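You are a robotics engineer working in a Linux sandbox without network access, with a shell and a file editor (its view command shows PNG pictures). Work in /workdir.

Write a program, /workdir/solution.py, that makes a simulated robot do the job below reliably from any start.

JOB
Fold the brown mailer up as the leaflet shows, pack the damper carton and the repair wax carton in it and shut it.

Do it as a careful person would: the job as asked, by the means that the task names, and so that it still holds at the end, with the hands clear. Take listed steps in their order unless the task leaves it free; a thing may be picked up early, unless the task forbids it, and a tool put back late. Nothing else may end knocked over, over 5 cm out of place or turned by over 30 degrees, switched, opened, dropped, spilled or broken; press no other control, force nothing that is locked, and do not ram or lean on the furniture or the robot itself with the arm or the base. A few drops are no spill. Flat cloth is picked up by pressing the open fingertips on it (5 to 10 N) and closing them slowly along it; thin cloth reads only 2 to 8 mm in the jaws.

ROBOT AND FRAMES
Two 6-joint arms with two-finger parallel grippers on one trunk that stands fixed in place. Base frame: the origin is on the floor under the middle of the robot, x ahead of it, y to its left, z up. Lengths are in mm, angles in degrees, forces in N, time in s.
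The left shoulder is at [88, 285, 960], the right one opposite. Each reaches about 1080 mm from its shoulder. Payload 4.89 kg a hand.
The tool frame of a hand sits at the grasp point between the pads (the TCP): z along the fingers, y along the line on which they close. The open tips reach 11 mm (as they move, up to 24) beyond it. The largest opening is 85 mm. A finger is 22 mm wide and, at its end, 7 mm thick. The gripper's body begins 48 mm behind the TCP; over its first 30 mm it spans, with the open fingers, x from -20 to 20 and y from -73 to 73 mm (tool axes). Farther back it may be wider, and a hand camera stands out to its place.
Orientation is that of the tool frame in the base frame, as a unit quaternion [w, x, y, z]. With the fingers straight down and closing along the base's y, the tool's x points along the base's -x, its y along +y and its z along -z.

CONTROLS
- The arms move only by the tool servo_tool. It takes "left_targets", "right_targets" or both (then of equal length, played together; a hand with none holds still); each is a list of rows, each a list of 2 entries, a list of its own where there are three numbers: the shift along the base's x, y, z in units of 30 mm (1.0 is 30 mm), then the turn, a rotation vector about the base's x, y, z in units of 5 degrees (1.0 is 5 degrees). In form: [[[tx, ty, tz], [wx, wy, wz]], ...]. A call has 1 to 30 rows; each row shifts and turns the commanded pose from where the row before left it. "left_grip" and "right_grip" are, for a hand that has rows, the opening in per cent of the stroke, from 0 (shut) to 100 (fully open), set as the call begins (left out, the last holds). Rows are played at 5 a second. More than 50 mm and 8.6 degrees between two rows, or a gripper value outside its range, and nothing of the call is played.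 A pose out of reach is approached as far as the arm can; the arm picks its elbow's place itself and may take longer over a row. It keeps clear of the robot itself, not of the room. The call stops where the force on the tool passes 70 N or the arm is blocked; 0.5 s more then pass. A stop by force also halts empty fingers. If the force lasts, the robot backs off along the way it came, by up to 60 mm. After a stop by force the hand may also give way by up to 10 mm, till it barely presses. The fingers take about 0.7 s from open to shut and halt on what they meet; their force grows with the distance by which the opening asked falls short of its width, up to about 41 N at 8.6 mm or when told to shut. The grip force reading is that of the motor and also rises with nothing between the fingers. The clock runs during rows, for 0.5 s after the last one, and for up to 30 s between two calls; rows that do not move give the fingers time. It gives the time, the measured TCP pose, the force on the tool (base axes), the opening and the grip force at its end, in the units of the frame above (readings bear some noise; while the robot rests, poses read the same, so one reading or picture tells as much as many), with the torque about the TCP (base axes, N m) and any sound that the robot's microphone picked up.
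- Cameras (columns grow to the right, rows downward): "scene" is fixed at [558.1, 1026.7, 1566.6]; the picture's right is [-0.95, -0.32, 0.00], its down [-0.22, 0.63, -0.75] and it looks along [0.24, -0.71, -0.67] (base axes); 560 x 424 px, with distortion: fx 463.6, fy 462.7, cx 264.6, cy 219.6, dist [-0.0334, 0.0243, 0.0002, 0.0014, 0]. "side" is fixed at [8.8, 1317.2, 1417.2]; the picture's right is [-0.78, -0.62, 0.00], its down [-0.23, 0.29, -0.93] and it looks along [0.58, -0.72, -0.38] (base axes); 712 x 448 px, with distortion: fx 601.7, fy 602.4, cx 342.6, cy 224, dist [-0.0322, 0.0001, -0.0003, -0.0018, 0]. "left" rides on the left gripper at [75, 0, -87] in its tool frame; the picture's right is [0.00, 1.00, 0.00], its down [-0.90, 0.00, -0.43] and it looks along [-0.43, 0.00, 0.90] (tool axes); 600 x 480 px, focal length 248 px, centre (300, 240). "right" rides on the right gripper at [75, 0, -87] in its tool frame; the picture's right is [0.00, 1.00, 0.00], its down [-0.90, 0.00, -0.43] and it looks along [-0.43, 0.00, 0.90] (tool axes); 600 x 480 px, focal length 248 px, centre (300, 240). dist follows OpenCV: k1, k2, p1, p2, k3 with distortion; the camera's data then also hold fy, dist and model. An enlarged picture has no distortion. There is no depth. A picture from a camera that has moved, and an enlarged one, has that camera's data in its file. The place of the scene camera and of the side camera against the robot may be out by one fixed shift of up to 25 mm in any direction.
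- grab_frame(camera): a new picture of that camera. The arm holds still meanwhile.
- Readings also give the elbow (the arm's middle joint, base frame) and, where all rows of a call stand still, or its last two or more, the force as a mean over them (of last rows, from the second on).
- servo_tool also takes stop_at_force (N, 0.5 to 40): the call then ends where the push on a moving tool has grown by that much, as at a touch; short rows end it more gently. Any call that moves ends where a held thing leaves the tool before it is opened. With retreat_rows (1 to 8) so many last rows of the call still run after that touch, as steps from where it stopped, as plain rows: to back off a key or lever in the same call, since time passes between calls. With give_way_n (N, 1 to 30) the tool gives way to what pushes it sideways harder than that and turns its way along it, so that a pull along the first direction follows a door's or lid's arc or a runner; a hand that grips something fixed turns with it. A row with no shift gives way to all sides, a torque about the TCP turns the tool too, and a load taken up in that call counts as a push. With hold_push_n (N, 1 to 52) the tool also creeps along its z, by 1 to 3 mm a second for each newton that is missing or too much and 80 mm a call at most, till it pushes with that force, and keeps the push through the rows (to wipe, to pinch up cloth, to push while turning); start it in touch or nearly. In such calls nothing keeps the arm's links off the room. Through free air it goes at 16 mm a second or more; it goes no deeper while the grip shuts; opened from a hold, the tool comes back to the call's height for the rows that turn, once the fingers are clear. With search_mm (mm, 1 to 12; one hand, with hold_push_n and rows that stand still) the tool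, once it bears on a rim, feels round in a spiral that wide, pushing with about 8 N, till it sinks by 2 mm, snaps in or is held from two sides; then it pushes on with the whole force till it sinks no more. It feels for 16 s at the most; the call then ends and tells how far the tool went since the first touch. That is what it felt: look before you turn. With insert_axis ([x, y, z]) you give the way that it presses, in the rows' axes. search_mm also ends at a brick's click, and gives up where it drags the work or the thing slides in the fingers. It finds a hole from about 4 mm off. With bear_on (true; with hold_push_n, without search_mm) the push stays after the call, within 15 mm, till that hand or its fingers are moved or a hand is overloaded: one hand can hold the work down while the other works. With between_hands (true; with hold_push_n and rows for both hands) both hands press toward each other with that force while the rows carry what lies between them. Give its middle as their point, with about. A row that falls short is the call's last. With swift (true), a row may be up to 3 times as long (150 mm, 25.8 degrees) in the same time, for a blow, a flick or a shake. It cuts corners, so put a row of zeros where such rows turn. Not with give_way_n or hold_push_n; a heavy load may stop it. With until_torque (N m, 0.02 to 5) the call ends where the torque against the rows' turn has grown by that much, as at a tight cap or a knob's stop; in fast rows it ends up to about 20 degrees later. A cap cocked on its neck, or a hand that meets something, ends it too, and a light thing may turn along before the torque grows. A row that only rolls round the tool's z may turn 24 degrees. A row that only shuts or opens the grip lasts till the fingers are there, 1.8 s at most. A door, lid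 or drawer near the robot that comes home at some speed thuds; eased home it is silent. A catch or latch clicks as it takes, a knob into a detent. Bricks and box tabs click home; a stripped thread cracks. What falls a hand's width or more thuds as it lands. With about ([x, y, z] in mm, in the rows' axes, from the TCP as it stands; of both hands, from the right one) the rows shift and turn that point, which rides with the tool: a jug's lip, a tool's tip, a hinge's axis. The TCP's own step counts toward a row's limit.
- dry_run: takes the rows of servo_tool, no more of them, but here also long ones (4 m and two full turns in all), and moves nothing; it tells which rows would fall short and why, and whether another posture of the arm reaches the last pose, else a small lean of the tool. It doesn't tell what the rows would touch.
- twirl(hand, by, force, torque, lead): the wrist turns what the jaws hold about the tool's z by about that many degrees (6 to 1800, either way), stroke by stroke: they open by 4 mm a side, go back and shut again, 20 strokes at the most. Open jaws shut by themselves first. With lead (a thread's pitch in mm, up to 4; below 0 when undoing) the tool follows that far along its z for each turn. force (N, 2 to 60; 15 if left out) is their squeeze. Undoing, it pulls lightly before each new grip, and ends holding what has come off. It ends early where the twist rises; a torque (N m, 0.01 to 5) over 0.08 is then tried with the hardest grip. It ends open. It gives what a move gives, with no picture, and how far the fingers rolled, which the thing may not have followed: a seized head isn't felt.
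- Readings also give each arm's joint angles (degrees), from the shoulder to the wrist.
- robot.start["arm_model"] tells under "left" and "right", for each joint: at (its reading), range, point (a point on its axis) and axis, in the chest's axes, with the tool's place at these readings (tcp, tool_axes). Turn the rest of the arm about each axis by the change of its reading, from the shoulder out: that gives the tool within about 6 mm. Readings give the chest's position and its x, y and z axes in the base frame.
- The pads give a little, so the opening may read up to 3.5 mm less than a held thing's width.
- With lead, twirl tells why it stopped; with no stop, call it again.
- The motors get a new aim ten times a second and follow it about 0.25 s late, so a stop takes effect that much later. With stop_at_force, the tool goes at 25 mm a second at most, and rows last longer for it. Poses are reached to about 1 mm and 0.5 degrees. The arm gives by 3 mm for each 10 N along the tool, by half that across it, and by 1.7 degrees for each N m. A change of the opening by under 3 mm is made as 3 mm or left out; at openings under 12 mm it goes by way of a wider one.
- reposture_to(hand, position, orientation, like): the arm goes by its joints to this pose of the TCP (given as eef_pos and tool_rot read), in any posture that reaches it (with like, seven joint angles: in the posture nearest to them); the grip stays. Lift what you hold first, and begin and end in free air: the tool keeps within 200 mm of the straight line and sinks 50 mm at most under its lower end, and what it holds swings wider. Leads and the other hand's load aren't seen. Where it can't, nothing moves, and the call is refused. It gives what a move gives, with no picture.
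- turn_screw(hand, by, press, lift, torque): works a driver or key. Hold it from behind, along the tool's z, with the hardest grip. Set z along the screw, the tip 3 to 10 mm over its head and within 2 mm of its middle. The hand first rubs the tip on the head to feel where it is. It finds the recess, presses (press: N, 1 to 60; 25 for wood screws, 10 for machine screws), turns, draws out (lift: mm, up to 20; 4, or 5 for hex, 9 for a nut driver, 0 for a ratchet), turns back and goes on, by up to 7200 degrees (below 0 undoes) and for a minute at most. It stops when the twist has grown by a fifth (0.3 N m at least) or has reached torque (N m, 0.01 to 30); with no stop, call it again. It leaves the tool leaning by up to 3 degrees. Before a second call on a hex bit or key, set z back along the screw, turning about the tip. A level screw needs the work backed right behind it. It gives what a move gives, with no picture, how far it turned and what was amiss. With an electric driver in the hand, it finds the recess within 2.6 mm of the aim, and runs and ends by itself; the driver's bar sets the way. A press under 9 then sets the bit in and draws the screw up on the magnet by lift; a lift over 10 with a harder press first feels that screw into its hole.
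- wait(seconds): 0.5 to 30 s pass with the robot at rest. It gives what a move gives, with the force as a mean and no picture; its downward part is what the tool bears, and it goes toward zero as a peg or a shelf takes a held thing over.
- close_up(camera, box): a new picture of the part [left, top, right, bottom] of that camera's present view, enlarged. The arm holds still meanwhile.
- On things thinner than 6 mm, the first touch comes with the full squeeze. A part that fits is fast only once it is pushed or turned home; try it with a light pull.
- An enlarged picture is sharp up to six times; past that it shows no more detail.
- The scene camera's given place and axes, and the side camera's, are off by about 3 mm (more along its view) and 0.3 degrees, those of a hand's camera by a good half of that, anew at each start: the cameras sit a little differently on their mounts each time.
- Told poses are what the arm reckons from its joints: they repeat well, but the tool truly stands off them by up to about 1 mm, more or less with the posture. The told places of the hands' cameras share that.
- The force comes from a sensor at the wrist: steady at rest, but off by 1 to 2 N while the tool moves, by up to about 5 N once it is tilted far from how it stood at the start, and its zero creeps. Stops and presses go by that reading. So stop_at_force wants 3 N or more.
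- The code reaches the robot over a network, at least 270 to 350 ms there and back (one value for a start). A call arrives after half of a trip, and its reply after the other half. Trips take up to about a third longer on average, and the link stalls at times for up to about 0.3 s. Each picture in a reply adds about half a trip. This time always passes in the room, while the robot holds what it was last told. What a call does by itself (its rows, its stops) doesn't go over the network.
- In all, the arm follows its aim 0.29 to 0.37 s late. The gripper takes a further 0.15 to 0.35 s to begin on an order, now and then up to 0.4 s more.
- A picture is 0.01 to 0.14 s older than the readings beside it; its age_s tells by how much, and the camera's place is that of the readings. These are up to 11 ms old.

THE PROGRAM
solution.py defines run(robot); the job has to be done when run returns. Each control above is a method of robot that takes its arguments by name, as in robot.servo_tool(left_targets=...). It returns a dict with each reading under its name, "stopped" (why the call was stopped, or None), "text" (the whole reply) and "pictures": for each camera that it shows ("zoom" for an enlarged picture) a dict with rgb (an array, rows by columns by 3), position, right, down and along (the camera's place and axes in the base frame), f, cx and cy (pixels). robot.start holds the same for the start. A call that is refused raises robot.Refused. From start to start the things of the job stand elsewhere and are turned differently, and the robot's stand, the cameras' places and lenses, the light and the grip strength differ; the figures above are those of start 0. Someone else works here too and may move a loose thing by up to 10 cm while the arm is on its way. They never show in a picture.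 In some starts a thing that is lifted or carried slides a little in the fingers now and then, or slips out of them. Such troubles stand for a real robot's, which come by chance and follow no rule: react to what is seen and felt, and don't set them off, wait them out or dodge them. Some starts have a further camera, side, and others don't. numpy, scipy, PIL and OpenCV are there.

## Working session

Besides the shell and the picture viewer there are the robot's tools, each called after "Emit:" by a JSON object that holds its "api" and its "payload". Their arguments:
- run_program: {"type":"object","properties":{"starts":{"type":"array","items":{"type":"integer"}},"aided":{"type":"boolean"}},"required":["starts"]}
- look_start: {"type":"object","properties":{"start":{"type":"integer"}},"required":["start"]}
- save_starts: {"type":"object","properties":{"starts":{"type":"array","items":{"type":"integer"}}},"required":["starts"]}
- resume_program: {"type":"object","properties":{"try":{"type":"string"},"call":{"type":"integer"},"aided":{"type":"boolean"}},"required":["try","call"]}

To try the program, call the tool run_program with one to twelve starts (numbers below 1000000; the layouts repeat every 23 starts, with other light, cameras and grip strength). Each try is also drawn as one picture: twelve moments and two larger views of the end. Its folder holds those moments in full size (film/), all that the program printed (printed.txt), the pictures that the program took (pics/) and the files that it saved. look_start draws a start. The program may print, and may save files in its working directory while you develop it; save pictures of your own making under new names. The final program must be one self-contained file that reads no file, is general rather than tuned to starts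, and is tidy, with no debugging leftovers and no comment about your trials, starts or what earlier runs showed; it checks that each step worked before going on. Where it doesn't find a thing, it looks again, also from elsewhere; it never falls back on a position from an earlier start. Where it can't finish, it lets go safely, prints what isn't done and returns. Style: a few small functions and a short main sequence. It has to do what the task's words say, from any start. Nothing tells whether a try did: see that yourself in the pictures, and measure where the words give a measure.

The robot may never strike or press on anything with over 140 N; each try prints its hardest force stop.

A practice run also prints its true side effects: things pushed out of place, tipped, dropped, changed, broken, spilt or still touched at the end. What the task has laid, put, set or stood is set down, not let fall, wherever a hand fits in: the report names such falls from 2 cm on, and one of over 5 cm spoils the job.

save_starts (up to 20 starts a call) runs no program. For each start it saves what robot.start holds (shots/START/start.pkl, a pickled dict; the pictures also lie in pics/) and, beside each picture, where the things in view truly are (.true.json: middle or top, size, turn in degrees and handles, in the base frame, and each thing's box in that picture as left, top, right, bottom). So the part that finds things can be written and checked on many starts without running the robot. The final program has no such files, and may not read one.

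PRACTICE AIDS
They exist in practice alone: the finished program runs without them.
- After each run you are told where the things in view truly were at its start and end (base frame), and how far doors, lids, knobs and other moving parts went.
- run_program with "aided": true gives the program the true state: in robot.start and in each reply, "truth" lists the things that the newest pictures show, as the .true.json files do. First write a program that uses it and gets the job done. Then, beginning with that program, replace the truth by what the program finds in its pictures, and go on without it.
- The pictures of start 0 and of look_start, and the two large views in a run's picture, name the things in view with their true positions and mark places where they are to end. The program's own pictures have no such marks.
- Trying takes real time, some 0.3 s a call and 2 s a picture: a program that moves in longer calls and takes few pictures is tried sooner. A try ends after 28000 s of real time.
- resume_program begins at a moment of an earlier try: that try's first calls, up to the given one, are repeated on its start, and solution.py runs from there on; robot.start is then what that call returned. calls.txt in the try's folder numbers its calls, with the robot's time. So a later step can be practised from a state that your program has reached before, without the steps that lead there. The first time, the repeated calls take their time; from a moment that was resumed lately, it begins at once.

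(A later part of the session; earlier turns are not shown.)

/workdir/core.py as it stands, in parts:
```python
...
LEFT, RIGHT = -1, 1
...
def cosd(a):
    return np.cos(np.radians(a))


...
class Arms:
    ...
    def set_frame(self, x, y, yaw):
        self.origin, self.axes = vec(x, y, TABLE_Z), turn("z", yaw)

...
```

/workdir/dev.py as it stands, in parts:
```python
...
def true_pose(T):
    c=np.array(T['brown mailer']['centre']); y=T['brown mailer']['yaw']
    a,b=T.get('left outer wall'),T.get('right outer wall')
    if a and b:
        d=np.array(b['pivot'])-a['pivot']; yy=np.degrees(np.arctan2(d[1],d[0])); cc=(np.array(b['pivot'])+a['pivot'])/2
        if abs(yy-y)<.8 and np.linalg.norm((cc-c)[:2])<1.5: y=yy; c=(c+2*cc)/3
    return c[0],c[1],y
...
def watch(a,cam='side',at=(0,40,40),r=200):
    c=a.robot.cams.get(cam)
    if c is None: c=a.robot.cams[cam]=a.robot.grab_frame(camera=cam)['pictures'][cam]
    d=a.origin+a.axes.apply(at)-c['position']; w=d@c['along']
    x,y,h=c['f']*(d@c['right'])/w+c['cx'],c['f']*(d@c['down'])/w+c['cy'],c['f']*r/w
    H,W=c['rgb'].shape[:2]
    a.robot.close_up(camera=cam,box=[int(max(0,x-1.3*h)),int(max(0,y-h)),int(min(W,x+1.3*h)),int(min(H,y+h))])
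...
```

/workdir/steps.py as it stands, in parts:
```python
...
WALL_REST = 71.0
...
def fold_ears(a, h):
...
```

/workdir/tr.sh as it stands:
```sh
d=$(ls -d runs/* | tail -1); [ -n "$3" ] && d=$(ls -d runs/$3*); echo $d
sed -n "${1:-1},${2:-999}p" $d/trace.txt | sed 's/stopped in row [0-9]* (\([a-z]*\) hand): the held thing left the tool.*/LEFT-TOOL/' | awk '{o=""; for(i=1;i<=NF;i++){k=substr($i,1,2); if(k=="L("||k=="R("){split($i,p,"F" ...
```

```bash
cd /workdir && ./tr.sh
```

```text
runs/021_start9
1 main L(-58,-14,84) R(164,13,-8)w86F3,-7,32 dam:364,195,21 y175 t0 rep:357,116,20 y175 t0 tf=1 l=6 bw=131 fw=-1 M=-1,-4,2y1t0
2 main L(-30,22,43)F0,1,3 rbe=-1 l=2 lbe=-1 bw=135
3 main L(-30,16,39)F0,7,11 rbe=-7 lbe=-7 bw=141 M=-2,-5,2y2t0
4 main L(-30,33,51) rbe=-1 lbe=-1 bw=121
5 main L(-30,12,35)F1,10,18 rbe=-11 lbe=-11 bw=143 M=-2,-9,1y3t0
6 main L(-30,32,51) rbe=-4 lbe=-4 bw=118 M=-2,-9,2y3t0
7 main L(-30,11,31)F2,12,25 rbe=-17 lbe=-17 bw=146 M=-3,-11,1y4t0
8 main L(-30,32,51) rbe=-8 lbe=-8 bw=115 M=-3,-11,2y4t0
9 main L(-30,12,26)F4,16,33 rbe=-23 l=1 lbe=-23 bw=148 M=-3,-13,1y5t0
10 main L(-30,32,51) rbe=-12 lbe=-12 bw=113 M=-3,-13,2y5t0
11 main L(-58,102,55) bw=86
12 main L(-198,132,105)
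13 lift R(164,13,45)w85 !LEFT-TOOL
14 lift R(164,12,82)w85
15 watch M=0,0,2y0t0
16 watch
17 main L(-90,-1,110) R(170,-140,100)
18 hold L(-66,17,13)
19 feel_down L(-66,18,6) M=0,0,1y0t0
20 hold L(-66,18,5)F0,-6,35
21 main R(35,-104,-25)
22 main R(35,-24,40)F0,-3,4 fw=133
23 main R(34,-20,40)F-1,-4,2 rfe=-3 fw=136 lfe=-3 M=0,1,1y0t0
24 main R(34,-13,33)F1,-9,8 rfe=-21 fw=145 lfe=-21
25 main R(34,-10,30)F2,-11,14 rfe=-32 fw=148 lfe=-32
26 main R(34,-7,25)F1,-8,14 rfe=-62 fw=157 lfe=-62
27 main R(35,-6,23)F2,-9,21 rfe=-76 fw=161 lfe=-76
28 main R(35,-26,45)F0,-2,0 rfe=-37 fw=128 lfe=-37
29 main R(35,-101,22) fw=91
30 main L(-86,-2,100) R(35,-141,103) bw=85 M=-2,-1,1y0t0
```

```bash
cd /workdir && ls && cat core.py && cat steps.py
```

```text
chk.py
core.py
dev.py
dump.py
lib0.py
lib1.py
m.png
mk.sh
mont.py
pics
rect.py
runs
shots
show.py
solution.py
start0
steps.py
t.py
tr.sh
viz.py
import re

import numpy as np
import cv2
from scipy.spatial.transform import Rotation as Rot

LEFT, RIGHT = -1, 1
NAME = {LEFT: "left", RIGHT: "right"}
TABLE_Z = 740.0
TIP = 24.0
UP = np.array([0.0, 0.0, 1.0])


def vec(*a):
    return np.array(a, float)


def cosd(a):
    return np.cos(np.radians(a))


def sind(a):
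    return np.sin(np.radians(a))


def turn(axis, angle):
    return Rot.from_euler(axis, angle, degrees=True)


def attitude(lean=0, toward=0, cam=-90, side=RIGHT):
    """Fingers down, camera at azimuth cam, then the wrist leant toward an azimuth; mirrored for the left."""
    if side == LEFT:
        toward, cam = 180 - toward, 180 - cam
    down = turn("z", cam) * turn("x", 180)
    return Rot.from_rotvec(vec(-sind(toward), cosd(toward), 0) * lean, degrees=True) * down


def tip_drop(width):
    """How far the fingertips draw back from their shut length at this opening."""
    return 57.2 - np.sqrt(57.5 ** 2 - (width / 2 - 5.7) ** 2)


def touching(point, normal, R):
    """Pose at which the shut fingertips' corner just meets the plane through point."""
    n = R.inv().apply(normal)
    return point + np.asarray(normal) * (11 * abs(n[0]) + 7.3 * abs(n[1]) - 2.5 * min(abs(n[0]), abs(n[2]))), R


class Arms:
    """Both arms, moved by fingertip poses that are given in a work frame."""

    def __init__(self, robot):
        self.robot = robot
        self.last = robot.start
        self.origin, self.axes = vec(0, 0, TABLE_Z), Rot.identity()
        self.aim = {h: self.measured(h) for h in NAME}

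    def measured(self, h):
        w, x, y, z = self.last[NAME[h] + "_tool_rot"]
        R = Rot.from_quat([x, y, z, w])
        return np.array(self.last[NAME[h] + "_eef_pos"]) + R.apply([0, 0, TIP]), R

    def set_frame(self, x, y, yaw):
        self.origin, self.axes = vec(x, y, TABLE_Z), turn("z", yaw)

    def local(self, pose):
        return self.axes.inv().apply(pose[0] - self.origin), self.axes.inv() * pose[1]

    def at(self, h):
        return self.local(self.measured(h))[0]

    def force(self, h):
        return self.axes.inv().apply(self.last[NAME[h] + "_force"])

    def width(self, h):
        return self.last[NAME[h] + "_width"]

    def shifted(self, h, *by):
        p, R = self.local(self.aim[h])
        return p + by, R

    def _poses(self, paths, step, angle):
        now = {h: self.aim[h] for h in paths}
        out = {h: [] for h in paths}
        for k in range(max(map(len, paths.values()))):
            to = {h: w[min(k, len(w) - 1)] for h, w in paths.items()}
            to = {h: (self.origin + self.axes.apply(p), self.axes * R) for h, (p, R) in to.items()}
            shift = {h: to[h][0] - now[h][0] for h in paths}
            spin = {h: (to[h][1] * now[h][1].inv()).as_rotvec(degrees=True) for h in paths}
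            n = max(max(np.linalg.norm(shift[h]) / step, np.linalg.norm(spin[h]) / angle, 1) for h in paths)
            n = int(np.ceil(n - 1e-6))
            for h in paths:
                out[h] += [(now[h][0] + shift[h] * i / n, Rot.from_rotvec(spin[h] * i / n, degrees=True) * now[h][1])
                           for i in range(1, n + 1)]
            now = to
        return out

    def _row(self, h, pose):
        (p0, R0), (p1, R1) = self.aim[h], pose
        self.aim[h] = pose
        shift = p1 - R1.apply([0, 0, TIP]) - p0 + R0.apply([0, 0, TIP])
        return [list(shift / 30), list((R1 * R0.inv()).as_rotvec(degrees=True) / 5)]

    def move(self, paths, grips=None, step=40, angle=8, **options):
        """Play waypoints {hand: pose or [poses]}; grips are openings in mm. Tells whether it was stopped."""
        paths = {h: w if isinstance(w, list) else [w] for h, w in paths.items()}
        poses = self._poses(paths, step, angle)
        if "insert_axis" in options:
            options["insert_axis"] = list(self.axes.apply(options["insert_axis"]))
        for h, w in (grips or {}).items():
            options[NAME[h] + "_grip"] = min(100.0, w / 0.85)
        while any(poses.values()):
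            rows = {NAME[h] + "_targets": [self._row(h, p) for p in poses[h][:30]] for h in poses}
            self.last = self.robot.servo_tool(**rows, **options)
            stop = self.last["stopped"] or ""
            if "left the tool" in stop:
                played = int(re.search(r"row (\d+)", self.last["text"]).group(1))
                self.aim.update({h: self.measured(h) for h in poses})
                poses = self._poses({h: [self.local(p) for p in w[played - 1:]] for h, w in poses.items()}, step, angle)
                continue
            for h in poses:
                self._resync(h, stop or "hold_push_n" in options)
            if stop:
                return True
            poses = {h: w[30:] for h, w in poses.items()}
        return False

    def _resync(self, h, lost):
        """Follow the servo's own aim, which a stop or a force-held push leaves elsewhere."""
        p, R = self.measured(h)
        f = np.array(self.last[NAME[h] + "_force"])
        if lost:
            z = R.apply(UP)
            self.aim[h] = (p - 0.15 * (f + z * (f @ z)), self.aim[h][1] if (R * self.aim[h][1].inv()).magnitude() < 0.04 else R)
        elif np.linalg.norm(f) < 2.5 and np.linalg.norm(p - self.aim[h][0]) > 2.5:
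            self.aim[h] = (p, R)

    def grip(self, h, width):
        self.move({h: self.shifted(h, 0, 0, 0)}, {h: width})

    def press(self, h, force):
        """Bear straight down with this force, and keep it up while the other hand works."""
        self.move({h: [self.shifted(h, 0, 0, 0)] * 6}, hold_push_n=force, bear_on=True, insert_axis=-UP)


# Places below are in the mailer's frame: u to the right, v toward the lid, z up from the table.
CARD = 3.0
HINGE_V = 56.5
EDGE_V = -50.0
WALL_REST = 71.0


def feel_down(a, h, depth=25):
    """Lower the hand till it touches."""
    return a.move({h: a.shifted(h, 0, 0, -depth)}, stop_at_force=4)


def hold(a, h, spot, R, width, force=22, high=90):
    """Pin the blank to the table with the fingertips at this spot."""
    p = touching(vec(*spot, CARD), UP, R)[0] + R.apply(UP) * tip_drop(width)
    a.move({h: [(p + UP * high, R), (p + UP * 7, R)]}, {h: width})
    feel_down(a, h)
    a.press(h, force)


def lift(a, h, by=90):
    a.move({h: a.shifted(h, 0, 0, by)})


def shift_blank(a, path):
    """Cage the blank between fingertips in two opposite corners of its outline and slide it along the path."""
    R = attitude()
    corner = lambda h, gap: vec(h * (142 + 7.3 + gap), -h * (57.5 + 11 + gap), 0)
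    a.move({h: [(corner(h, 8) + UP * z, R) for z in (120, 8)] for h in NAME}, {h: 0 for h in NAME})
    for h in NAME:
        feel_down(a, h)
    level = {h: UP * (a.at(h)[2] - 1.3) for h in NAME}
    cage = lambda h, gap, place: a.local((vec(*place[:2], TABLE_Z) + turn("z", place[2]).apply(corner(h, gap) + level[h]),
                                          turn("z", place[2]) * R))
    a.move({h: [cage(h, 0.7, place) for place in path] for h in NAME}, step=9, angle=2.5)
    a.set_frame(*path[-1])
    a.move({h: [(corner(h, 4) + UP * z, R) for z in (2, 80)] for h in NAME}, step=25)


def steps(first, last, by=9):
    return np.linspace(first, last, int(abs(last - first) // by) + 2)


def back_arc(first, last, r):
    def pose(t):
        away = np.interp(t, [40, 80], [-3, 18])
        n = vec(0, sind(t), -cosd(t))
        spot = vec(-58, HINGE_V + r * cosd(t), CARD / 2 + r * sind(t))
        return touching(spot + n * CARD / 2, n, attitude(50, away, away - 90, LEFT))
    return [pose(t) for t in steps(first, last)]


def fold_back_wall(a):
    """Tip the blank on the table's edge, slip a finger under the lid and swing the back wall over."""
    R = back_arc(0, 0, 0)[0][1]
    rock = attitude(20, -90)
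    spot = vec(20, EDGE_V - 28, CARD + 4) + rock.apply(UP) * tip_drop(85)
    a.move({LEFT: [(vec(-115, 255, z), R) for z in (100, 10)], RIGHT: [(spot + UP * z, rock) for z in (70, 5)]},
           {LEFT: 0, RIGHT: 85})
    a.move({RIGHT: (spot - UP * 13, rock)}, step=4)
    a.move({LEFT: (vec(-60, 246, 10), R)}, step=20)
    a.move({RIGHT: (spot + UP * 25, rock)}, step=8)
    hold(a, RIGHT, (20, 0), attitude(35, -90), 85, force=28, high=35)
    a.move({LEFT: back_arc(12, 104, 188)}, step=30)
    a.move({LEFT: back_arc(104, 40, 188)}, step=30)
    a.move({RIGHT: a.shifted(RIGHT, 0, -20, 60)})
    hold(a, RIGHT, (172, 5), attitude(20, 0, 0), 85, force=32, high=60)
    a.move({LEFT: back_arc(40, 100, 188) + back_arc(100, 141, 108)}, step=20)
    a.move({LEFT: back_arc(141, 72, 108)}, step=20)
    a.move({LEFT: a.shifted(LEFT, -120, 30, 50)})
    lift(a, RIGHT)


def front_arc(first, last):
    R = attitude(55, -90)
    def pose(t):
        n = vec(0, -sind(t), -cosd(t))
        return touching(vec(35, -HINGE_V - 48 * cosd(t), CARD / 2 + 48 * sind(t)) + n * CARD / 2, n, R)
    return [pose(t) for t in steps(first, last)]


def fold_front_wall(a):
    """Lift the front wall where it overhangs the table and swing it over."""
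    R = front_arc(40, 40)[0][1]
    pin = attitude(20, -30, -90, LEFT)
    a.move({LEFT: [(vec(-220, -10, 150), pin), (vec(-90, 10, 110), pin)], RIGHT: (vec(170, -140, 100), R)}, {LEFT: 0, RIGHT: 0})
    hold(a, LEFT, (-66, 18), pin, 0, force=35)
    a.move({RIGHT: [(vec(35, -150, 20), R), (vec(35, -140, -26), R), (vec(35, -104, -26), R)]}, step=25)
    a.move({RIGHT: front_arc(40, 146)}, step=10)
    a.move({RIGHT: front_arc(146, 55) + [(vec(35, -130, 100), R)]}, step=12)
    a.move({LEFT: a.shifted(LEFT, -20, -20, 110)})


def ear_arc(h, end, first, last):
    """Fingertip poses round the hinge of an ear; end is -1 at the front wall and 1 at the back wall."""
    def pose(t):
        wall = WALL_REST + 11 * cosd(t)
        rise, inward = vec(0, end * cosd(wall), sind(wall)), vec(0, -end * sind(wall), cosd(wall))
        along, n = vec(h * cosd(t), 0, 0) + inward * sind(t), vec(h * sind(t), 0, 0) - inward * cosd(t)
        if end < 0:
            R = attitude(np.interp(t, [20, 110], [20, 10]), np.interp(t, [20, 110], [-70, 0]), -90, h)
        else:
            R = attitude(np.interp(t, [40, 130], [45, 15]), np.interp(t, [50, 130], [0, -30]), -90, h)
        return touching(vec(h * 90, end * HINGE_V, CARD / 2) + rise * 20 + along * 38 + n * CARD / 2, n, R)
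    return [pose(t) for t in steps(first, last)]


def fold_ears(a, h):
    hold(a, -h, (-h * 172, 5), attitude(20, 0, 0, -h), 85, force=32)
    for end in (1, -1):
        p, R = ear_arc(h, end, 0, 0)[0]
        p = p + [0, end * 22, 0]
        way = [(vec(h * 215, -20, 110), R), (p + [h * 85, 0, 70], R), (p + [h * 30, 0, 20], R)] if end > 0 else [(p + UP * 75, R)]
        a.move({h: way + [(p, R)]}, {h: 0})
        a.move({h: ear_arc(h, end, 0, 165)}, step=10)
        a.move({h: ear_arc(h, end, 165, 65)}, step=12)
        a.move({h: a.shifted(h, h * 25, -10, 70)})
    lift(a, -h)


def tilted(h, pitch, roll):
    """Fingers closing along u; the wrist leans toward the robot by pitch and outward by roll."""
    return turn("y", h * roll) * turn("x", pitch) * attitude()


def raise_arc(h):
    """Under the front edge of the outer wall and up till it stands."""
    poses = [(vec(h * 146, v, -26), tilted(h, 55, 0)) for v in (-100, -46)]
    for t in steps(10, 90):
        n = vec(h * sind(t), 0, -cosd(t))
        spot = vec(h * (93 + 52 * cosd(t)), np.interp(t, [10, 45], [-46, -36]), CARD / 2 + 52 * sind(t))
        poses.append(touching(spot + n * (CARD / 2 + 5), n, tilted(h, 55, np.interp(t, [20, 80], [0, 25]))))
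    return poses + [touching(vec(h * 96, v, 106), vec(h, 0, 0), tilted(h, pitch, 30)) for v, pitch in ((-30, 45), (-5, 12))]


def roll_arc(h, fork):
    """The inner finger rolls the inner wall over; the outer one comes down behind the outer wall."""
    def pose(u, z, roll):
        R = tilted(h, 12, roll)
        return vec(h * u, -5, z) + turn("y", h * roll).apply([h * fork / 2, 0, 0]) + R.apply(UP) * tip_drop(fork), R
    inner_pad = [(84, 105, 30), (72, 96, 30), (68, 84, 30), (96 - fork * cosd(30), 72, 30), (95.5 - fork * cosd(20), 55, 20),
                 (95.5 - fork * cosd(8), 38, 8), (95.5 - fork, 24, 0)]
    return [pose(*p) for p in inner_pad]


def pinch_front_wall(a, h):
    R = attitude(25, 0, 0, h)
    spot = vec(h * 22, -HINGE_V, 28)
    a.move({h: [(spot + [h * 50, -25, 110], R), (spot + [0, -10, 50], R), (spot + [0, -10, 0], R)]}, {h: 50})
    a.move({h: [(spot + [0, -5, 0], R)] * 3}, {h: 20})
    a.move({h: [(spot, R)] * 4}, {h: 0})


def fold_side(a, h, pull):
    pinch_front_wall(a, -h)
    if pull:
        a.move({-h: a.shifted(-h, 0, -pull, 0)}, step=8)
        a.origin = a.origin + a.axes.apply([0, -pull, 0])
    path = raise_arc(h)
    a.move({h: [(vec(h * 190, -110, 110), path[0][1]), path[0]]}, {h: 0})
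    a.move({h: path[1:]}, step=12)
    for p in roll_arc(h, 36):
        a.move({h: p}, {h: 36}, step=8)
    a.grip(-h, 40)
    a.move({-h: a.shifted(-h, -h * 50, -10, 110)})
    for w in (24, 15, 11, 0):
        a.move({h: [(vec(h * np.interp(w, [10, 36], [89.8, 77.5]), -5, 22), tilted(h, 12, 0))] * 3}, {h: w}, step=4)
    a.grip(h, 40)
    lift(a, h, 110)
```

```bash
cd /workdir && cat dev.py && cat t.py && cat mk.sh tr.sh && cat chk.py
```

```text
# ---- development only
import pickle, sys
class Spy:
    def __init__(s,robot):
        s.r=robot; s.start=robot.start; s.Refused=robot.Refused; s.T={}; s.log=[]; s.n=0; s.tag=''; s.a=None; s.out=open('trace.txt','w'); s.prev={}; s.cur=[]; s.note(robot.start)
    def note(s,r):
        s.cur=[]
        for t in r.get('truth') or []: s.T[t['name'].replace('brown mailer ','')]=t; s.cur.append(t['name'].replace('brown mailer ',''))
        if 'left_eef_pos' in r: s.rd=r; s.log.append((s.n,s.tag,{k:v for k,v in r.items() if k.startswith(('left_','right_','time'))},dict(s.T)))
    def __getattr__(s,n):
        def f(**k):
            fr=sys._getframe(1)
            while 'self' in fr.f_locals and fr.f_back: fr=fr.f_back
            s.tag=fr.f_code.co_name
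            r=getattr(s.r,n)(**k); s.n+=1; s.note(r); msg=''
            if n in('servo_tool','reposture_to'):
                x=[l for l in r['text'].split('\n') if not l.startswith(('time','left_','right_','chest','left joints','right joints')) and l.strip()]
                msg=' | '.join(x)
                if 'as much as was asked' in msg or ('hold_push_n' in k and not r['stopped'] and 'sound' not in msg and 'short' not in msg): msg=''
            s.line(n,k,msg)
            return r
        return f
    def line(s,n,k,msg):
        a=s.a; f=lambda v:','.join('%.0f'%x for x in v).replace('-0','0'); t='%d %s'%(s.n,s.tag[:12])
        if a is not None and n in('servo_tool','reposture_to','wait'):
            keep=a.last; a.last=s.rd
            for h in NAME:
                F=a.force(h)
                if NAME[h]+'_targets' in k or np.linalg.norm(F)>2.5: t+=' %s(%s)'%(NAME[h][0].upper(),f(a.at(h)))+('w%.0f'%a.width(h) if a.width(h)>1 else '')+('F'+f(F) if np.linalg.norm(F)>1.8 else '')
            a.last=keep
        m=s.T.get('brown mailer'); now={abbr(n):round(x['now']) for n,x in s.T.items() if 'now' in x}
        if m and a is not None: now['M']=f(a.axes.inv().apply(np.array(m['centre'])-a.origin))+'y%.0ft%.0f'%((m['yaw']-a.axes.as_euler('zyx',degrees=True)[0]+180)%360-180,m.get('tilt',0))
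        for c in('damper carton','repair wax carton'):
            if c in s.T and a is not None and s.T[c]['centre']!=s.prev.get(c): s.prev[c]=s.T[c]['centre']; t+=' %s:%s y%.0f t%s'%(c[:3],f(a.axes.inv().apply(np.array(s.T[c]['centre'])-a.origin)),s.T[c]['yaw']-a.axes.as_euler('zyx',degrees=True)[0],s.T[c].get('tilt',0))
        t+=' '+' '.join('%s=%s'%kv for kv in now.items() if s.prev.get(kv[0],0)!=kv[1]); s.prev.update(now)
        s.out.write(t+(' !'+msg[:150] if msg else '')+'\n'); s.out.flush()
    def save(s): pickle.dump(s.log,open('log.pkl','wb'))
def true_pose(T):
    c=np.array(T['brown mailer']['centre']); y=T['brown mailer']['yaw']
    a,b=T.get('left outer wall'),T.get('right outer wall')
    if a and b:
        d=np.array(b['pivot'])-a['pivot']; yy=np.degrees(np.arctan2(d[1],d[0])); cc=(np.array(b['pivot'])+a['pivot'])/2
        if abs(yy-y)<.8 and np.linalg.norm((cc-c)[:2])<1.5: y=yy; c=(c+2*cc)/3
    return c[0],c[1],y
def abbr(n): return ''.join(w[0] for w in n.split())
CAMS={}
def watch(a,cam='side',at=(0,40,40),r=200):
    c=a.robot.cams.get(cam)
    if c is None: c=a.robot.cams[cam]=a.robot.grab_frame(camera=cam)['pictures'][cam]
    d=a.origin+a.axes.apply(at)-c['position']; w=d@c['along']
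    x,y,h=c['f']*(d@c['right'])/w+c['cx'],c['f']*(d@c['down'])/w+c['cy'],c['f']*r/w
    H,W=c['rgb'].shape[:2]
    a.robot.close_up(camera=cam,box=[int(max(0,x-1.3*h)),int(max(0,y-h)),int(min(W,x+1.3*h)),int(min(H,y+h))])
def run(robot):
    r=Spy(robot); r.cams=dict(robot.start.get('pictures') or {}); a=r.a=Arms(r)
    try: main(a,r)
    finally: r.save()
def main(a,r):
    a.set_frame(*true_pose(r.T))
    a.move({LEFT: back_arc(40, 100, 188) + back_arc(100, 136, 108)}, step=20)
    def P(t,r=54):
        n = vec(0, sind(t), -cosd(t))
        return touching(vec(-30, HINGE_V + r * cosd(t), CARD / 2 + r * sind(t)) + n * CARD / 2, n, attitude(25, 30, -60, LEFT))
    a.move({LEFT:[P(136,80),P(137)]},step=10)
    for t in (150,158,166,174):
        a.move({LEFT: P(t)}, step=4)
        a.move({LEFT: P(125)}, step=4)
    a.move({LEFT: back_arc(125, 60, 70)}, step=12)
    a.move({LEFT: a.shifted(LEFT, -140, 30, 50)})
    lift(a, RIGHT)
    a.set_frame(*true_pose(r.T))
    watch(a,'side',(0,0,0),150)
    R = front_arc(40, 40)[0][1]; pin = attitude(20, -30, -90, LEFT)
    a.move({LEFT: [(vec(-220, -10, 150), pin), (vec(-90, 0, 110), pin)], RIGHT: (vec(170, -140, 100), R)}, {LEFT: 0, RIGHT: 0})
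    hold(a, LEFT, (-66, 18), pin, 0, force=35)
    a.move({RIGHT: [(vec(35, -150, 20), R), (vec(35, -140, -26), R), (vec(35, -104, -26), R)]}, step=25)
    a.move({RIGHT: front_arc(40, 140)}, step=10)
    def Q(t,r=53):
        n = vec(0, -sind(t), -cosd(t))
        return touching(vec(35, -HINGE_V - r * cosd(t), CARD / 2 + r * sind(t)) + n * CARD / 2, n, attitude(35,-80))
    a.move({RIGHT:Q(140)},step=10)
    for t in (155,163,171,179):
        a.move({RIGHT: Q(t)}, step=4)
    a.move({RIGHT:Q(130)},step=10)
    a.move({RIGHT: front_arc(130, 40)}, step=12)
    a.move({LEFT: a.shifted(LEFT, -20, -20, 110),RIGHT:a.shifted(RIGHT,0,-40,80)})
cat core.py steps.py dev.py ${1:-t.py} > solution.py
d=$(ls -d runs/* | tail -1); [ -n "$3" ] && d=$(ls -d runs/$3*); echo $d
sed -n "${1:-1},${2:-999}p" $d/trace.txt | sed 's/stopped in row [0-9]* (\([a-z]*\) hand): the held thing left the tool.*/LEFT-TOOL/' | awk '{o=""; for(i=1;i<=NF;i++){k=substr($i,1,2); if(k=="L("||k=="R("){split($i,p,"F"); gsub(/[0-9]\)/,")",p[1]); q=$i; sub(/\).*/,"",q); n=split(substr(q,3),c,","); d=0; for(j=1;j<=3;j++){d+=(c[j]-P[k,j])^2; P[k,j]=c[j]}; if(d<6 && $2!="feel_down" && $2!="hold" && $i~/,[23][0-9]$/) continue}; o=o" "$i}; print substr(o,2)}'
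from viz import *
from core import *
def G(pose,w=0):
    p,R=pose; M=R.as_matrix(); return place(gripper(w),p-M@[0,0,TIP],M)
def TAB(edge=-85): return {'table':np.array([[u,v,z] for u in(-600,600) for v in(edge,600) for z in(0,-30)],float)}
def A(h,pose,xy=(660,250),yaw=-90,q=None):
    Z=turn('z',yaw); o=vec(*xy,740); p,R=pose; n=NAME[h]; M=(Z*R).as_matrix(); t=o+Z.apply(p)-M@[0,0,TIP]
    q=q0(n) if q is None else q; t0,M0,_,_=fk(n,q); d=Rot.from_matrix(M@M0.T).as_rotvec()
    for k in np.linspace(.1,1,10): q,e=ik(n,t0+(t-t0)*k,Rot.from_rotvec(d*k).as_matrix()@M0,q)
    return {k:(v-o)@Z.as_matrix() for k,v in arm(n,q).items()},q,e
def ang(**k):
    names=['front wall','back wall','lid','tuck flap']+[f'{s} {p}' for s in('left','right') for p in('front ear','back ear','outer wall','wall top','inner wall','lid wing')]
    ab={''.join(w[0] for w in n.split()):n for n in names}; return {ab[a]:v for a,v in k.items()}
def short(L,n=3): return ' '.join('%s/%s:%.0f'%(a,''.join(w[0] for w in b.split()) if ' ' in b else b,d) for d,a,b in L[:n])
exec(open('/workdir/steps.py').read())
```

```bash
cd /workdir && ls runs/021_start9 && tail -5 runs/021_start9/calls.txt && ./tr.sh 1 60 021 && cat viz.py && cat show.py
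```

```text
calls.txt
film
film.png
log.pkl
pics
printed.txt
solution.py
trace.txt
45 111.0 s servo_tool
46 112.4 s servo_tool
47 115.2 s servo_tool
48 119.0 s servo_tool
49 121.6 s servo_tool
runs/021_start9
1 main L(-58,-14,84) R(164,13,-8)w86F3,-7,32 dam:364,195,21 y175 t0 rep:357,116,20 y175 t0 tf=1 l=6 bw=131 fw=-1 M=-1,-4,2y1t0
2 main L(-30,22,43)F0,1,3 rbe=-1 l=2 lbe=-1 bw=135
3 main L(-30,16,39)F0,7,11 rbe=-7 lbe=-7 bw=141 M=-2,-5,2y2t0
4 main L(-30,33,51) rbe=-1 lbe=-1 bw=121
5 main L(-30,12,35)F1,10,18 rbe=-11 lbe=-11 bw=143 M=-2,-9,1y3t0
6 main L(-30,32,51) rbe=-4 lbe=-4 bw=118 M=-2,-9,2y3t0
7 main L(-30,11,31)F2,12,25 rbe=-17 lbe=-17 bw=146 M=-3,-11,1y4t0
8 main L(-30,32,51) rbe=-8 lbe=-8 bw=115 M=-3,-11,2y4t0
9 main L(-30,12,26)F4,16,33 rbe=-23 l=1 lbe=-23 bw=148 M=-3,-13,1y5t0
10 main L(-30,32,51) rbe=-12 lbe=-12 bw=113 M=-3,-13,2y5t0
11 main L(-58,102,55) bw=86
12 main L(-198,132,105)
13 lift R(164,13,45)w85 !LEFT-TOOL
14 lift R(164,12,82)w85
15 watch M=0,0,2y0t0
16 watch
17 main L(-90,-1,110) R(170,-140,100)
18 hold L(-66,17,13)
19 feel_down L(-66,18,6) M=0,0,1y0t0
20 hold L(-66,18,5)F0,-6,35
21 main R(35,-104,-25)
22 main R(35,-24,40)F0,-3,4 fw=133
23 main R(34,-20,40)F-1,-4,2 rfe=-3 fw=136 lfe=-3 M=0,1,1y0t0
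24 main R(34,-13,33)F1,-9,8 rfe=-21 fw=145 lfe=-21
25 main R(34,-10,30)F2,-11,14 rfe=-32 fw=148 lfe=-32
26 main R(34,-7,25)F1,-8,14 rfe=-62 fw=157 lfe=-62
27 main R(35,-6,23)F2,-9,21 rfe=-76 fw=161 lfe=-76
28 main R(35,-26,45)F0,-2,0 rfe=-37 fw=128 lfe=-37
29 main R(35,-101,22) fw=91
30 main L(-86,-2,100) R(35,-141,103) bw=85 M=-2,-1,1y0t0
"""offline kinematics, clearances and drawing (development only)"""
import numpy as np, cv2, pickle
from scipy.spatial import ConvexHull
from scipy.spatial.transform import Rotation as Rot
from scipy.optimize import nnls
AM=pickle.load(open('/workdir/shots/0/start.pkl','rb'))['arm_model']
J=[0,1,3,4,5,6]
def fk(h,q):
    m=AM[h]; R=np.eye(3); t=np.zeros(3); pts=[]; axs=[]
    for j,qq in zip(J,q):
        p=np.array(m['point'][j])+[0,0,960]; a=np.array(m['axis'][j]); a/=np.linalg.norm(a)
        pts.append(R@p+t); axs.append(R@a)
        Q=Rot.from_rotvec(a*np.radians(qq-m['at'][j])).as_matrix()
        t=R@(p-Q@p)+t; R=R@Q
    return R@(np.array(m['tcp'])+[0,0,960])+t, R@np.array(m['tool_axes']).T, np.array(pts), np.array(axs)
def q0(h): return np.array(AM[h]['at'])[J]
def ik(h,p,R,q):
    q=np.array(q,float); lo,hi=np.array(AM[h]['range'])[J].T
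    for _ in range(60):
        t,M,P,X=fk(h,q); e=np.r_[p-t,300*Rot.from_matrix(R@M.T).as_rotvec()]
        if np.linalg.norm(e)<.3: break
        Jm=np.r_[np.cross(X,t-P).T,300*X.T]
        d=np.degrees(Jm.T@np.linalg.solve(Jm@Jm.T+100*np.eye(6),e)); q=np.clip(q+d*min(1,10/abs(d).max()),lo,hi)
    return q,np.linalg.norm(e)
def cyl(a,b,r,n=12):
    d=(b-a)/np.linalg.norm(b-a); x=np.cross(d,[.3,.5,.8]); x/=np.linalg.norm(x); y=np.cross(d,x)
    c=np.array([x*np.cos(t)+y*np.sin(t) for t in np.arange(n)*2*np.pi/n])*r
    return np.r_[a+c,b+c]
def arm(h,q):
    t,M,P,X=fk(h,q); z=M[:,2]; e=P[2]-X[1]*((P[2]-P[1])@X[1]); c=t-242*z
    u=lambda v:v/np.linalg.norm(v); a=u(P[4]-P[3]); b=u(c-P[4])
    return {'upper':cyl(P[1],e,55),'elbow':cyl(e-u(P[2]-e)*60,P[2]+u(P[2]-e)*50,60),'fore':cyl(P[2],P[3],44),'w1':cyl(P[3]-a*55,P[4],42),'w2':cyl(P[4]-b*55,c,42),'w3':cyl(c-55*z,t-135*z,42)}
def tipz(w): return np.sqrt(57.5**2-(w/2-5.7)**2)-33
def prism(yz,hx): return np.array([[s*hx,y,z] for y,z in yz for s in(-1,1)],float)
def gripper(w):
    T=tipz(w); g={}; a=w/2; k=1-w/85; dy,dz=62-6.5*k,-87.6+23.8*k
    for s,n in((1,'+'),(-1,'-')):
        f=lambda L:[(s*y,z) for y,z in L]
        g['pad'+n]=prism(f([(a,T),(a+7.3,T),(a+7.3,T-37.5),(a,T-37.5)]),11)
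        g['fol'+n]=prism(f([(a+7,T-6),(a+11,T-6),(a+13,T-9),(a+14,T-38),(a+14,T-50),(a+2,T-48),(a+2,T-37)]),7.5)
        g['lnk'+n]=prism(f([(a+13,T-41),(a+2,T-46),(8,-80),(19,-80)]),19.5)
        g['cpl'+n]=prism(f([(a+23,T-45),(a+30.5,T-48),(dy+6,dz),(dy,dz-7),(31,-90),(a+15,T-54)]),13.5)
    g['base']=cyl(np.array([0,0,-138.]),np.array([0,0,-85.]),39); g['palm']=prism([(-38,-90),(38,-90),(25,-60),(-25,-60)],19)
    c=np.array([75,0,-87.]); al=np.array([-.43,0,.9]); dn=np.array([-.9,0,-.43])
    g['cam']=np.array([c+al*i+dn*j+[0,k,0] for i in(0,-26) for j in(-13,13) for k in(-14,14)])
    g['blk']=np.array([[x,y,z] for x in(-38,-57) for y in(-14,14) for z in(-78,-112)],float)
    g['stalk']=cyl(np.array([35,0,-112.]),c-al*14,6,6)
    return g
def place(g,p,R): return {k:v@R.T+p for k,v in g.items()}
EAR=[(0,2.5),(49,2.5),(52,6),(52,44.5),(27,58.5),(0,60.5)]
WING=[(0,2),(10,4),(18,7.5),(27,14),(36,23),(45,35),(53,48),(53,83),(0,102)]
def mailer(a):
    """a: dict of hinge angles by the truth's names; parts in the mailer frame"""
    out={}
    def T(p=(0,0,0),ax='x',d=0):
        m=np.eye(4); m[:3,:3]=Rot.from_euler(ax,d,degrees=True).as_matrix(); m[:3,3]=p; return m
    def add(n,m,poly): out[n]=(np.array([[x,y,z,1] for x,y in poly for z in(-1.5,1.5)])@m.T)[:,:3]
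    rc=lambda x0,x1,y0,y1:[(x0,y0),(x1,y0),(x1,y1),(x0,y1)]
    F=T((0,0,1.5)); add('floor',F,rc(-93,93,-56.5,56.5)); g=lambda n:a.get(n,0)
    W={}
    for n,e,H in(('front',-1,62),('back',1,63.3)):
        W[n]=m=F@T((0,e*56.5,0),'x',e*g(n+' wall')); add(n+' wall',m,rc(-90,90,0,e*H))
        for s,sn in((1,'right'),(-1,'left')):
            nm=f'{sn} {n} ear'; add(nm,m@T((s*90,0,0),'y',-s*g(nm)),[(s*x,e*y) for x,y in EAR])
    L=W['back']@T((0,63.3,0),'x',g('lid')); add('lid',L,rc(-82,82,0,108.5))
    add('tuck flap',L@T((0,108.5,0),'x',g('tuck flap')),[(-77,0),(77,0),(77,38),(72,50),(58,56.5),(-58,56.5),(-72,50),(-77,38)])
    for s,sn in((1,'right'),(-1,'left')):
        add(sn+' lid wing',L@T((s*82,0,0),'y',-s*g(sn+' lid wing')),[(s*x,y) for x,y in WING])
        m=F@T((s*93,0,0),'y',-s*g(sn+' outer wall')); add(sn+' outer wall',m,rc(0,s*63,-57.5,57.5))
        m=m@T((s*63,0,0),'y',-s*g(sn+' wall top')); add(sn+' wall top',m,rc(0,s*6.4,-53.5,53.5))
        m=m@T((s*6.4,0,0),'y',-s*g(sn+' inner wall')); add(sn+' inner wall',m,[(0,-53.5),(s*60,-51),(s*60,51),(0,53.5)])
    return out
def dist(A,B):
    ca,cb=A.mean(0),B.mean(0); d=np.linalg.norm(ca-cb)-np.linalg.norm(A-ca,axis=1).max()-np.linalg.norm(B-cb,axis=1).max()
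    if d>60: return d
    M=np.r_[np.c_[(A-ca).T,-(B-ca).T],[1e4*(np.arange(len(A)+len(B))<len(A)),1e4*(np.arange(len(A)+len(B))>=len(A))]]
    return nnls(M,np.array([0,0,0,1e4,1e4]),maxiter=500)[1]
def near(G,H,lim):
    return sorted((round(d,1),a,b) for a in G for b in H for d in [dist(G[a],H[b])] if d<lim)
def draw(groups,az,el,centre,span,size=(500,420)):
    a,e=np.radians([az,el]); f=-np.array([np.cos(a)*np.cos(e),np.sin(a)*np.cos(e),np.sin(e)]); r=np.array([-np.sin(a),np.cos(a),0]); d=np.cross(f,r)
    W,H=size; s=W/span; im=np.full((H,W,3),250,np.uint8); Z=np.full((H,W),1e9); ID=np.zeros((H,W),int); k=0
    for parts,col in groups:
        for P in parts.values():
            Q=(P-centre)@np.c_[r,d,f]*s+[W/2,H/2,0]; k+=1
            x0,y0=np.clip(np.floor(Q[:,:2].min(0)),0,[W,H]).astype(int); x1,y1=np.clip(np.ceil(Q[:,:2].max(0))+1,0,[W,H]).astype(int)
            if x1<=x0 or y1<=y0: continue
            E=np.unique(ConvexHull(Q).equations.round(6),axis=0); X,Y=np.meshgrid(np.arange(x0,x1),np.arange(y0,y1))
            lo=np.full(X.shape,-1e9); hi=-lo.copy(); sh=np.zeros(X.shape)
            for n in E:
                nz=n[2] if abs(n[2])>1e-6 else 1e-6; t=-(n[0]*X+n[1]*Y+n[3])/nz
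                if nz<0: m=t>lo; lo[m]=t[m]; sh[m]=.62+.38*(-.35*n[0]-.55*n[1]-.75*n[2])
                else: hi=np.minimum(hi,t)
            m=(lo<=hi)&(lo<Z[y0:y1,x0:x1]); Z[y0:y1,x0:x1][m]=lo[m]; ID[y0:y1,x0:x1][m]=k
            im[y0:y1,x0:x1][m]=np.clip(sh[m][:,None]*np.array(col),0,255)
    im[:-1,:-1][(ID[1:,:-1]!=ID[:-1,:-1])|(ID[:-1,1:]!=ID[:-1,:-1])]=30
    return im
def label(im,t): cv2.putText(im,str(t),(4,16),0,.5,(0,0,200),1,cv2.LINE_AA); return im
def sheet(ims,nc,f='m.png'):
    ims=list(ims)+[ims[0]*0+255]*(-len(ims)%nc); cv2.imwrite(f,np.vstack([np.hstack(ims[i:i+nc]) for i in range(0,len(ims),nc)]))
BROWN=(110,180,230); LC=(230,170,130); RC=(140,210,140)
"""show.py run [calls...] [-v az,el ...] : draw logged states"""
import sys,glob; from viz import *
A=sys.argv[1:]; run=glob.glob('runs/%03d_*'%int(A[0]))[0]; L=pickle.load(open(run+'/log.pkl','rb'))
views=[tuple(map(float,v[1:].split(','))) for v in A[1:] if v[0]=='v'] or [(-60,25)]
span=([float(v[1:]) for v in A[1:] if v[0]=='s']+[520])[0]; ctr=([list(map(float,v[1:].split(','))) for v in A[1:] if v[0]=='c']+[[0,20,90]])[0]
ns=[int(v) for v in A[1:] if v[0].isdigit()] or [l[0] for l in L if l[1]]
ims=[]
for n in ns:
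    _,tag,r,T=[l for l in L if l[0]<=n][-1]; m=T['brown mailer']; o=np.array(m['centre'])-[0,0,1]; M=Rot.from_euler('z',m['yaw'],degrees=True).as_matrix()
    if m.get('tilt',0)>1.5 and 'front wall' in T and 'left outer wall' in T:
        u=-np.array(T['front wall']['axis']); v=np.array(T['left outer wall']['axis']); B=Rot.align_vectors([u,v],[[1,0,0],[0,1,0]])[0].as_matrix()
    else: B=M
    loc=lambda G:{k:(v-[o[0],o[1],740])@M for k,v in G.items()}
    box=loc(place(mailer({k:t['now'] for k,t in T.items() if 'now' in t}),o,B)); H={}
    for h in('left','right'):
        q=r[h+'_tool_rot']; H[h]=loc({**place(gripper(max(0,r[h+'_width'])),np.array(r[h+'_eef_pos']),Rot.from_quat(q[1:]+q[:1]).as_matrix()),**{k:v for k,v in arm(h,np.array(r[h+'_joint angles'])[J]).items() if k[0]=='w' or span>700}})
    C={k:loc(place({0:np.array([[x,y,z] for x in(-.5,.5) for y in(-.5,.5) for z in(-.5,.5)])*t['size']},np.array(t['centre']),Rot.from_euler('z',t['yaw'],degrees=True).as_matrix()))[0] for k,t in T.items() if 'carton' in k or 'board' in k}
    if '-n' in A: print(n,tag,'LR',near(H['left'],H['right'],25)[:2],'L',near(H['left'],box,1.5)[:4],'R',near(H['right'],box,1.5)[:4])
    for az,el in views: ims.append(label(draw([(box,BROWN),(H['left'],LC),(H['right'],RC),(C,(90,90,220))],az,el,np.array(ctr),span,(400,340)),f'{n} {tag}'))
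sheet(ims,4 if len(ims)>3 else len(ims))
```

View /workdir/start0/pics/000_scene.png

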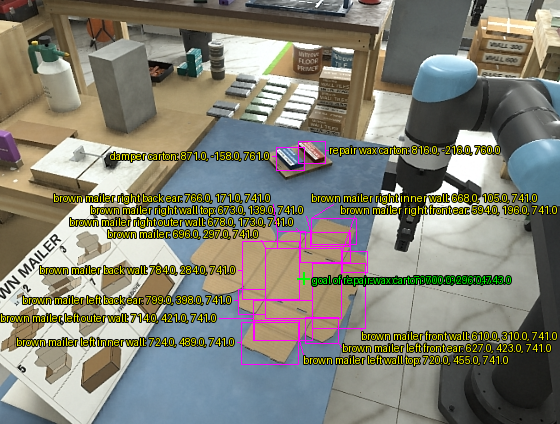

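```bash
cd /workdir && python - <<'E'
s=open('steps.py').read()
s=s.replace("WALL_REST = 71.0","WALL_REST = 80.0")
s=s.replace("wall = WALL_REST + 11 * cosd(t)","wall = WALL_REST + 9 * cosd(t)")
s=s.replace("p = p + [0, end * 22, 0]","p = p + [0, end * 42, 0]")
open('steps.py','w').write(s)
E
cat > t.py <<'E'
def main(a,r):
    a.set_frame(*true_pose(r.T))
    fold_ears(a,RIGHT)
    watch(a,'side',(0,0,30),150)
    a.set_frame(*true_pose(r.T))
    fold_ears(a,LEFT)
    watch(a,'side',(0,0,30),150)
E
./mk.sh
```

```text
(no output)
```

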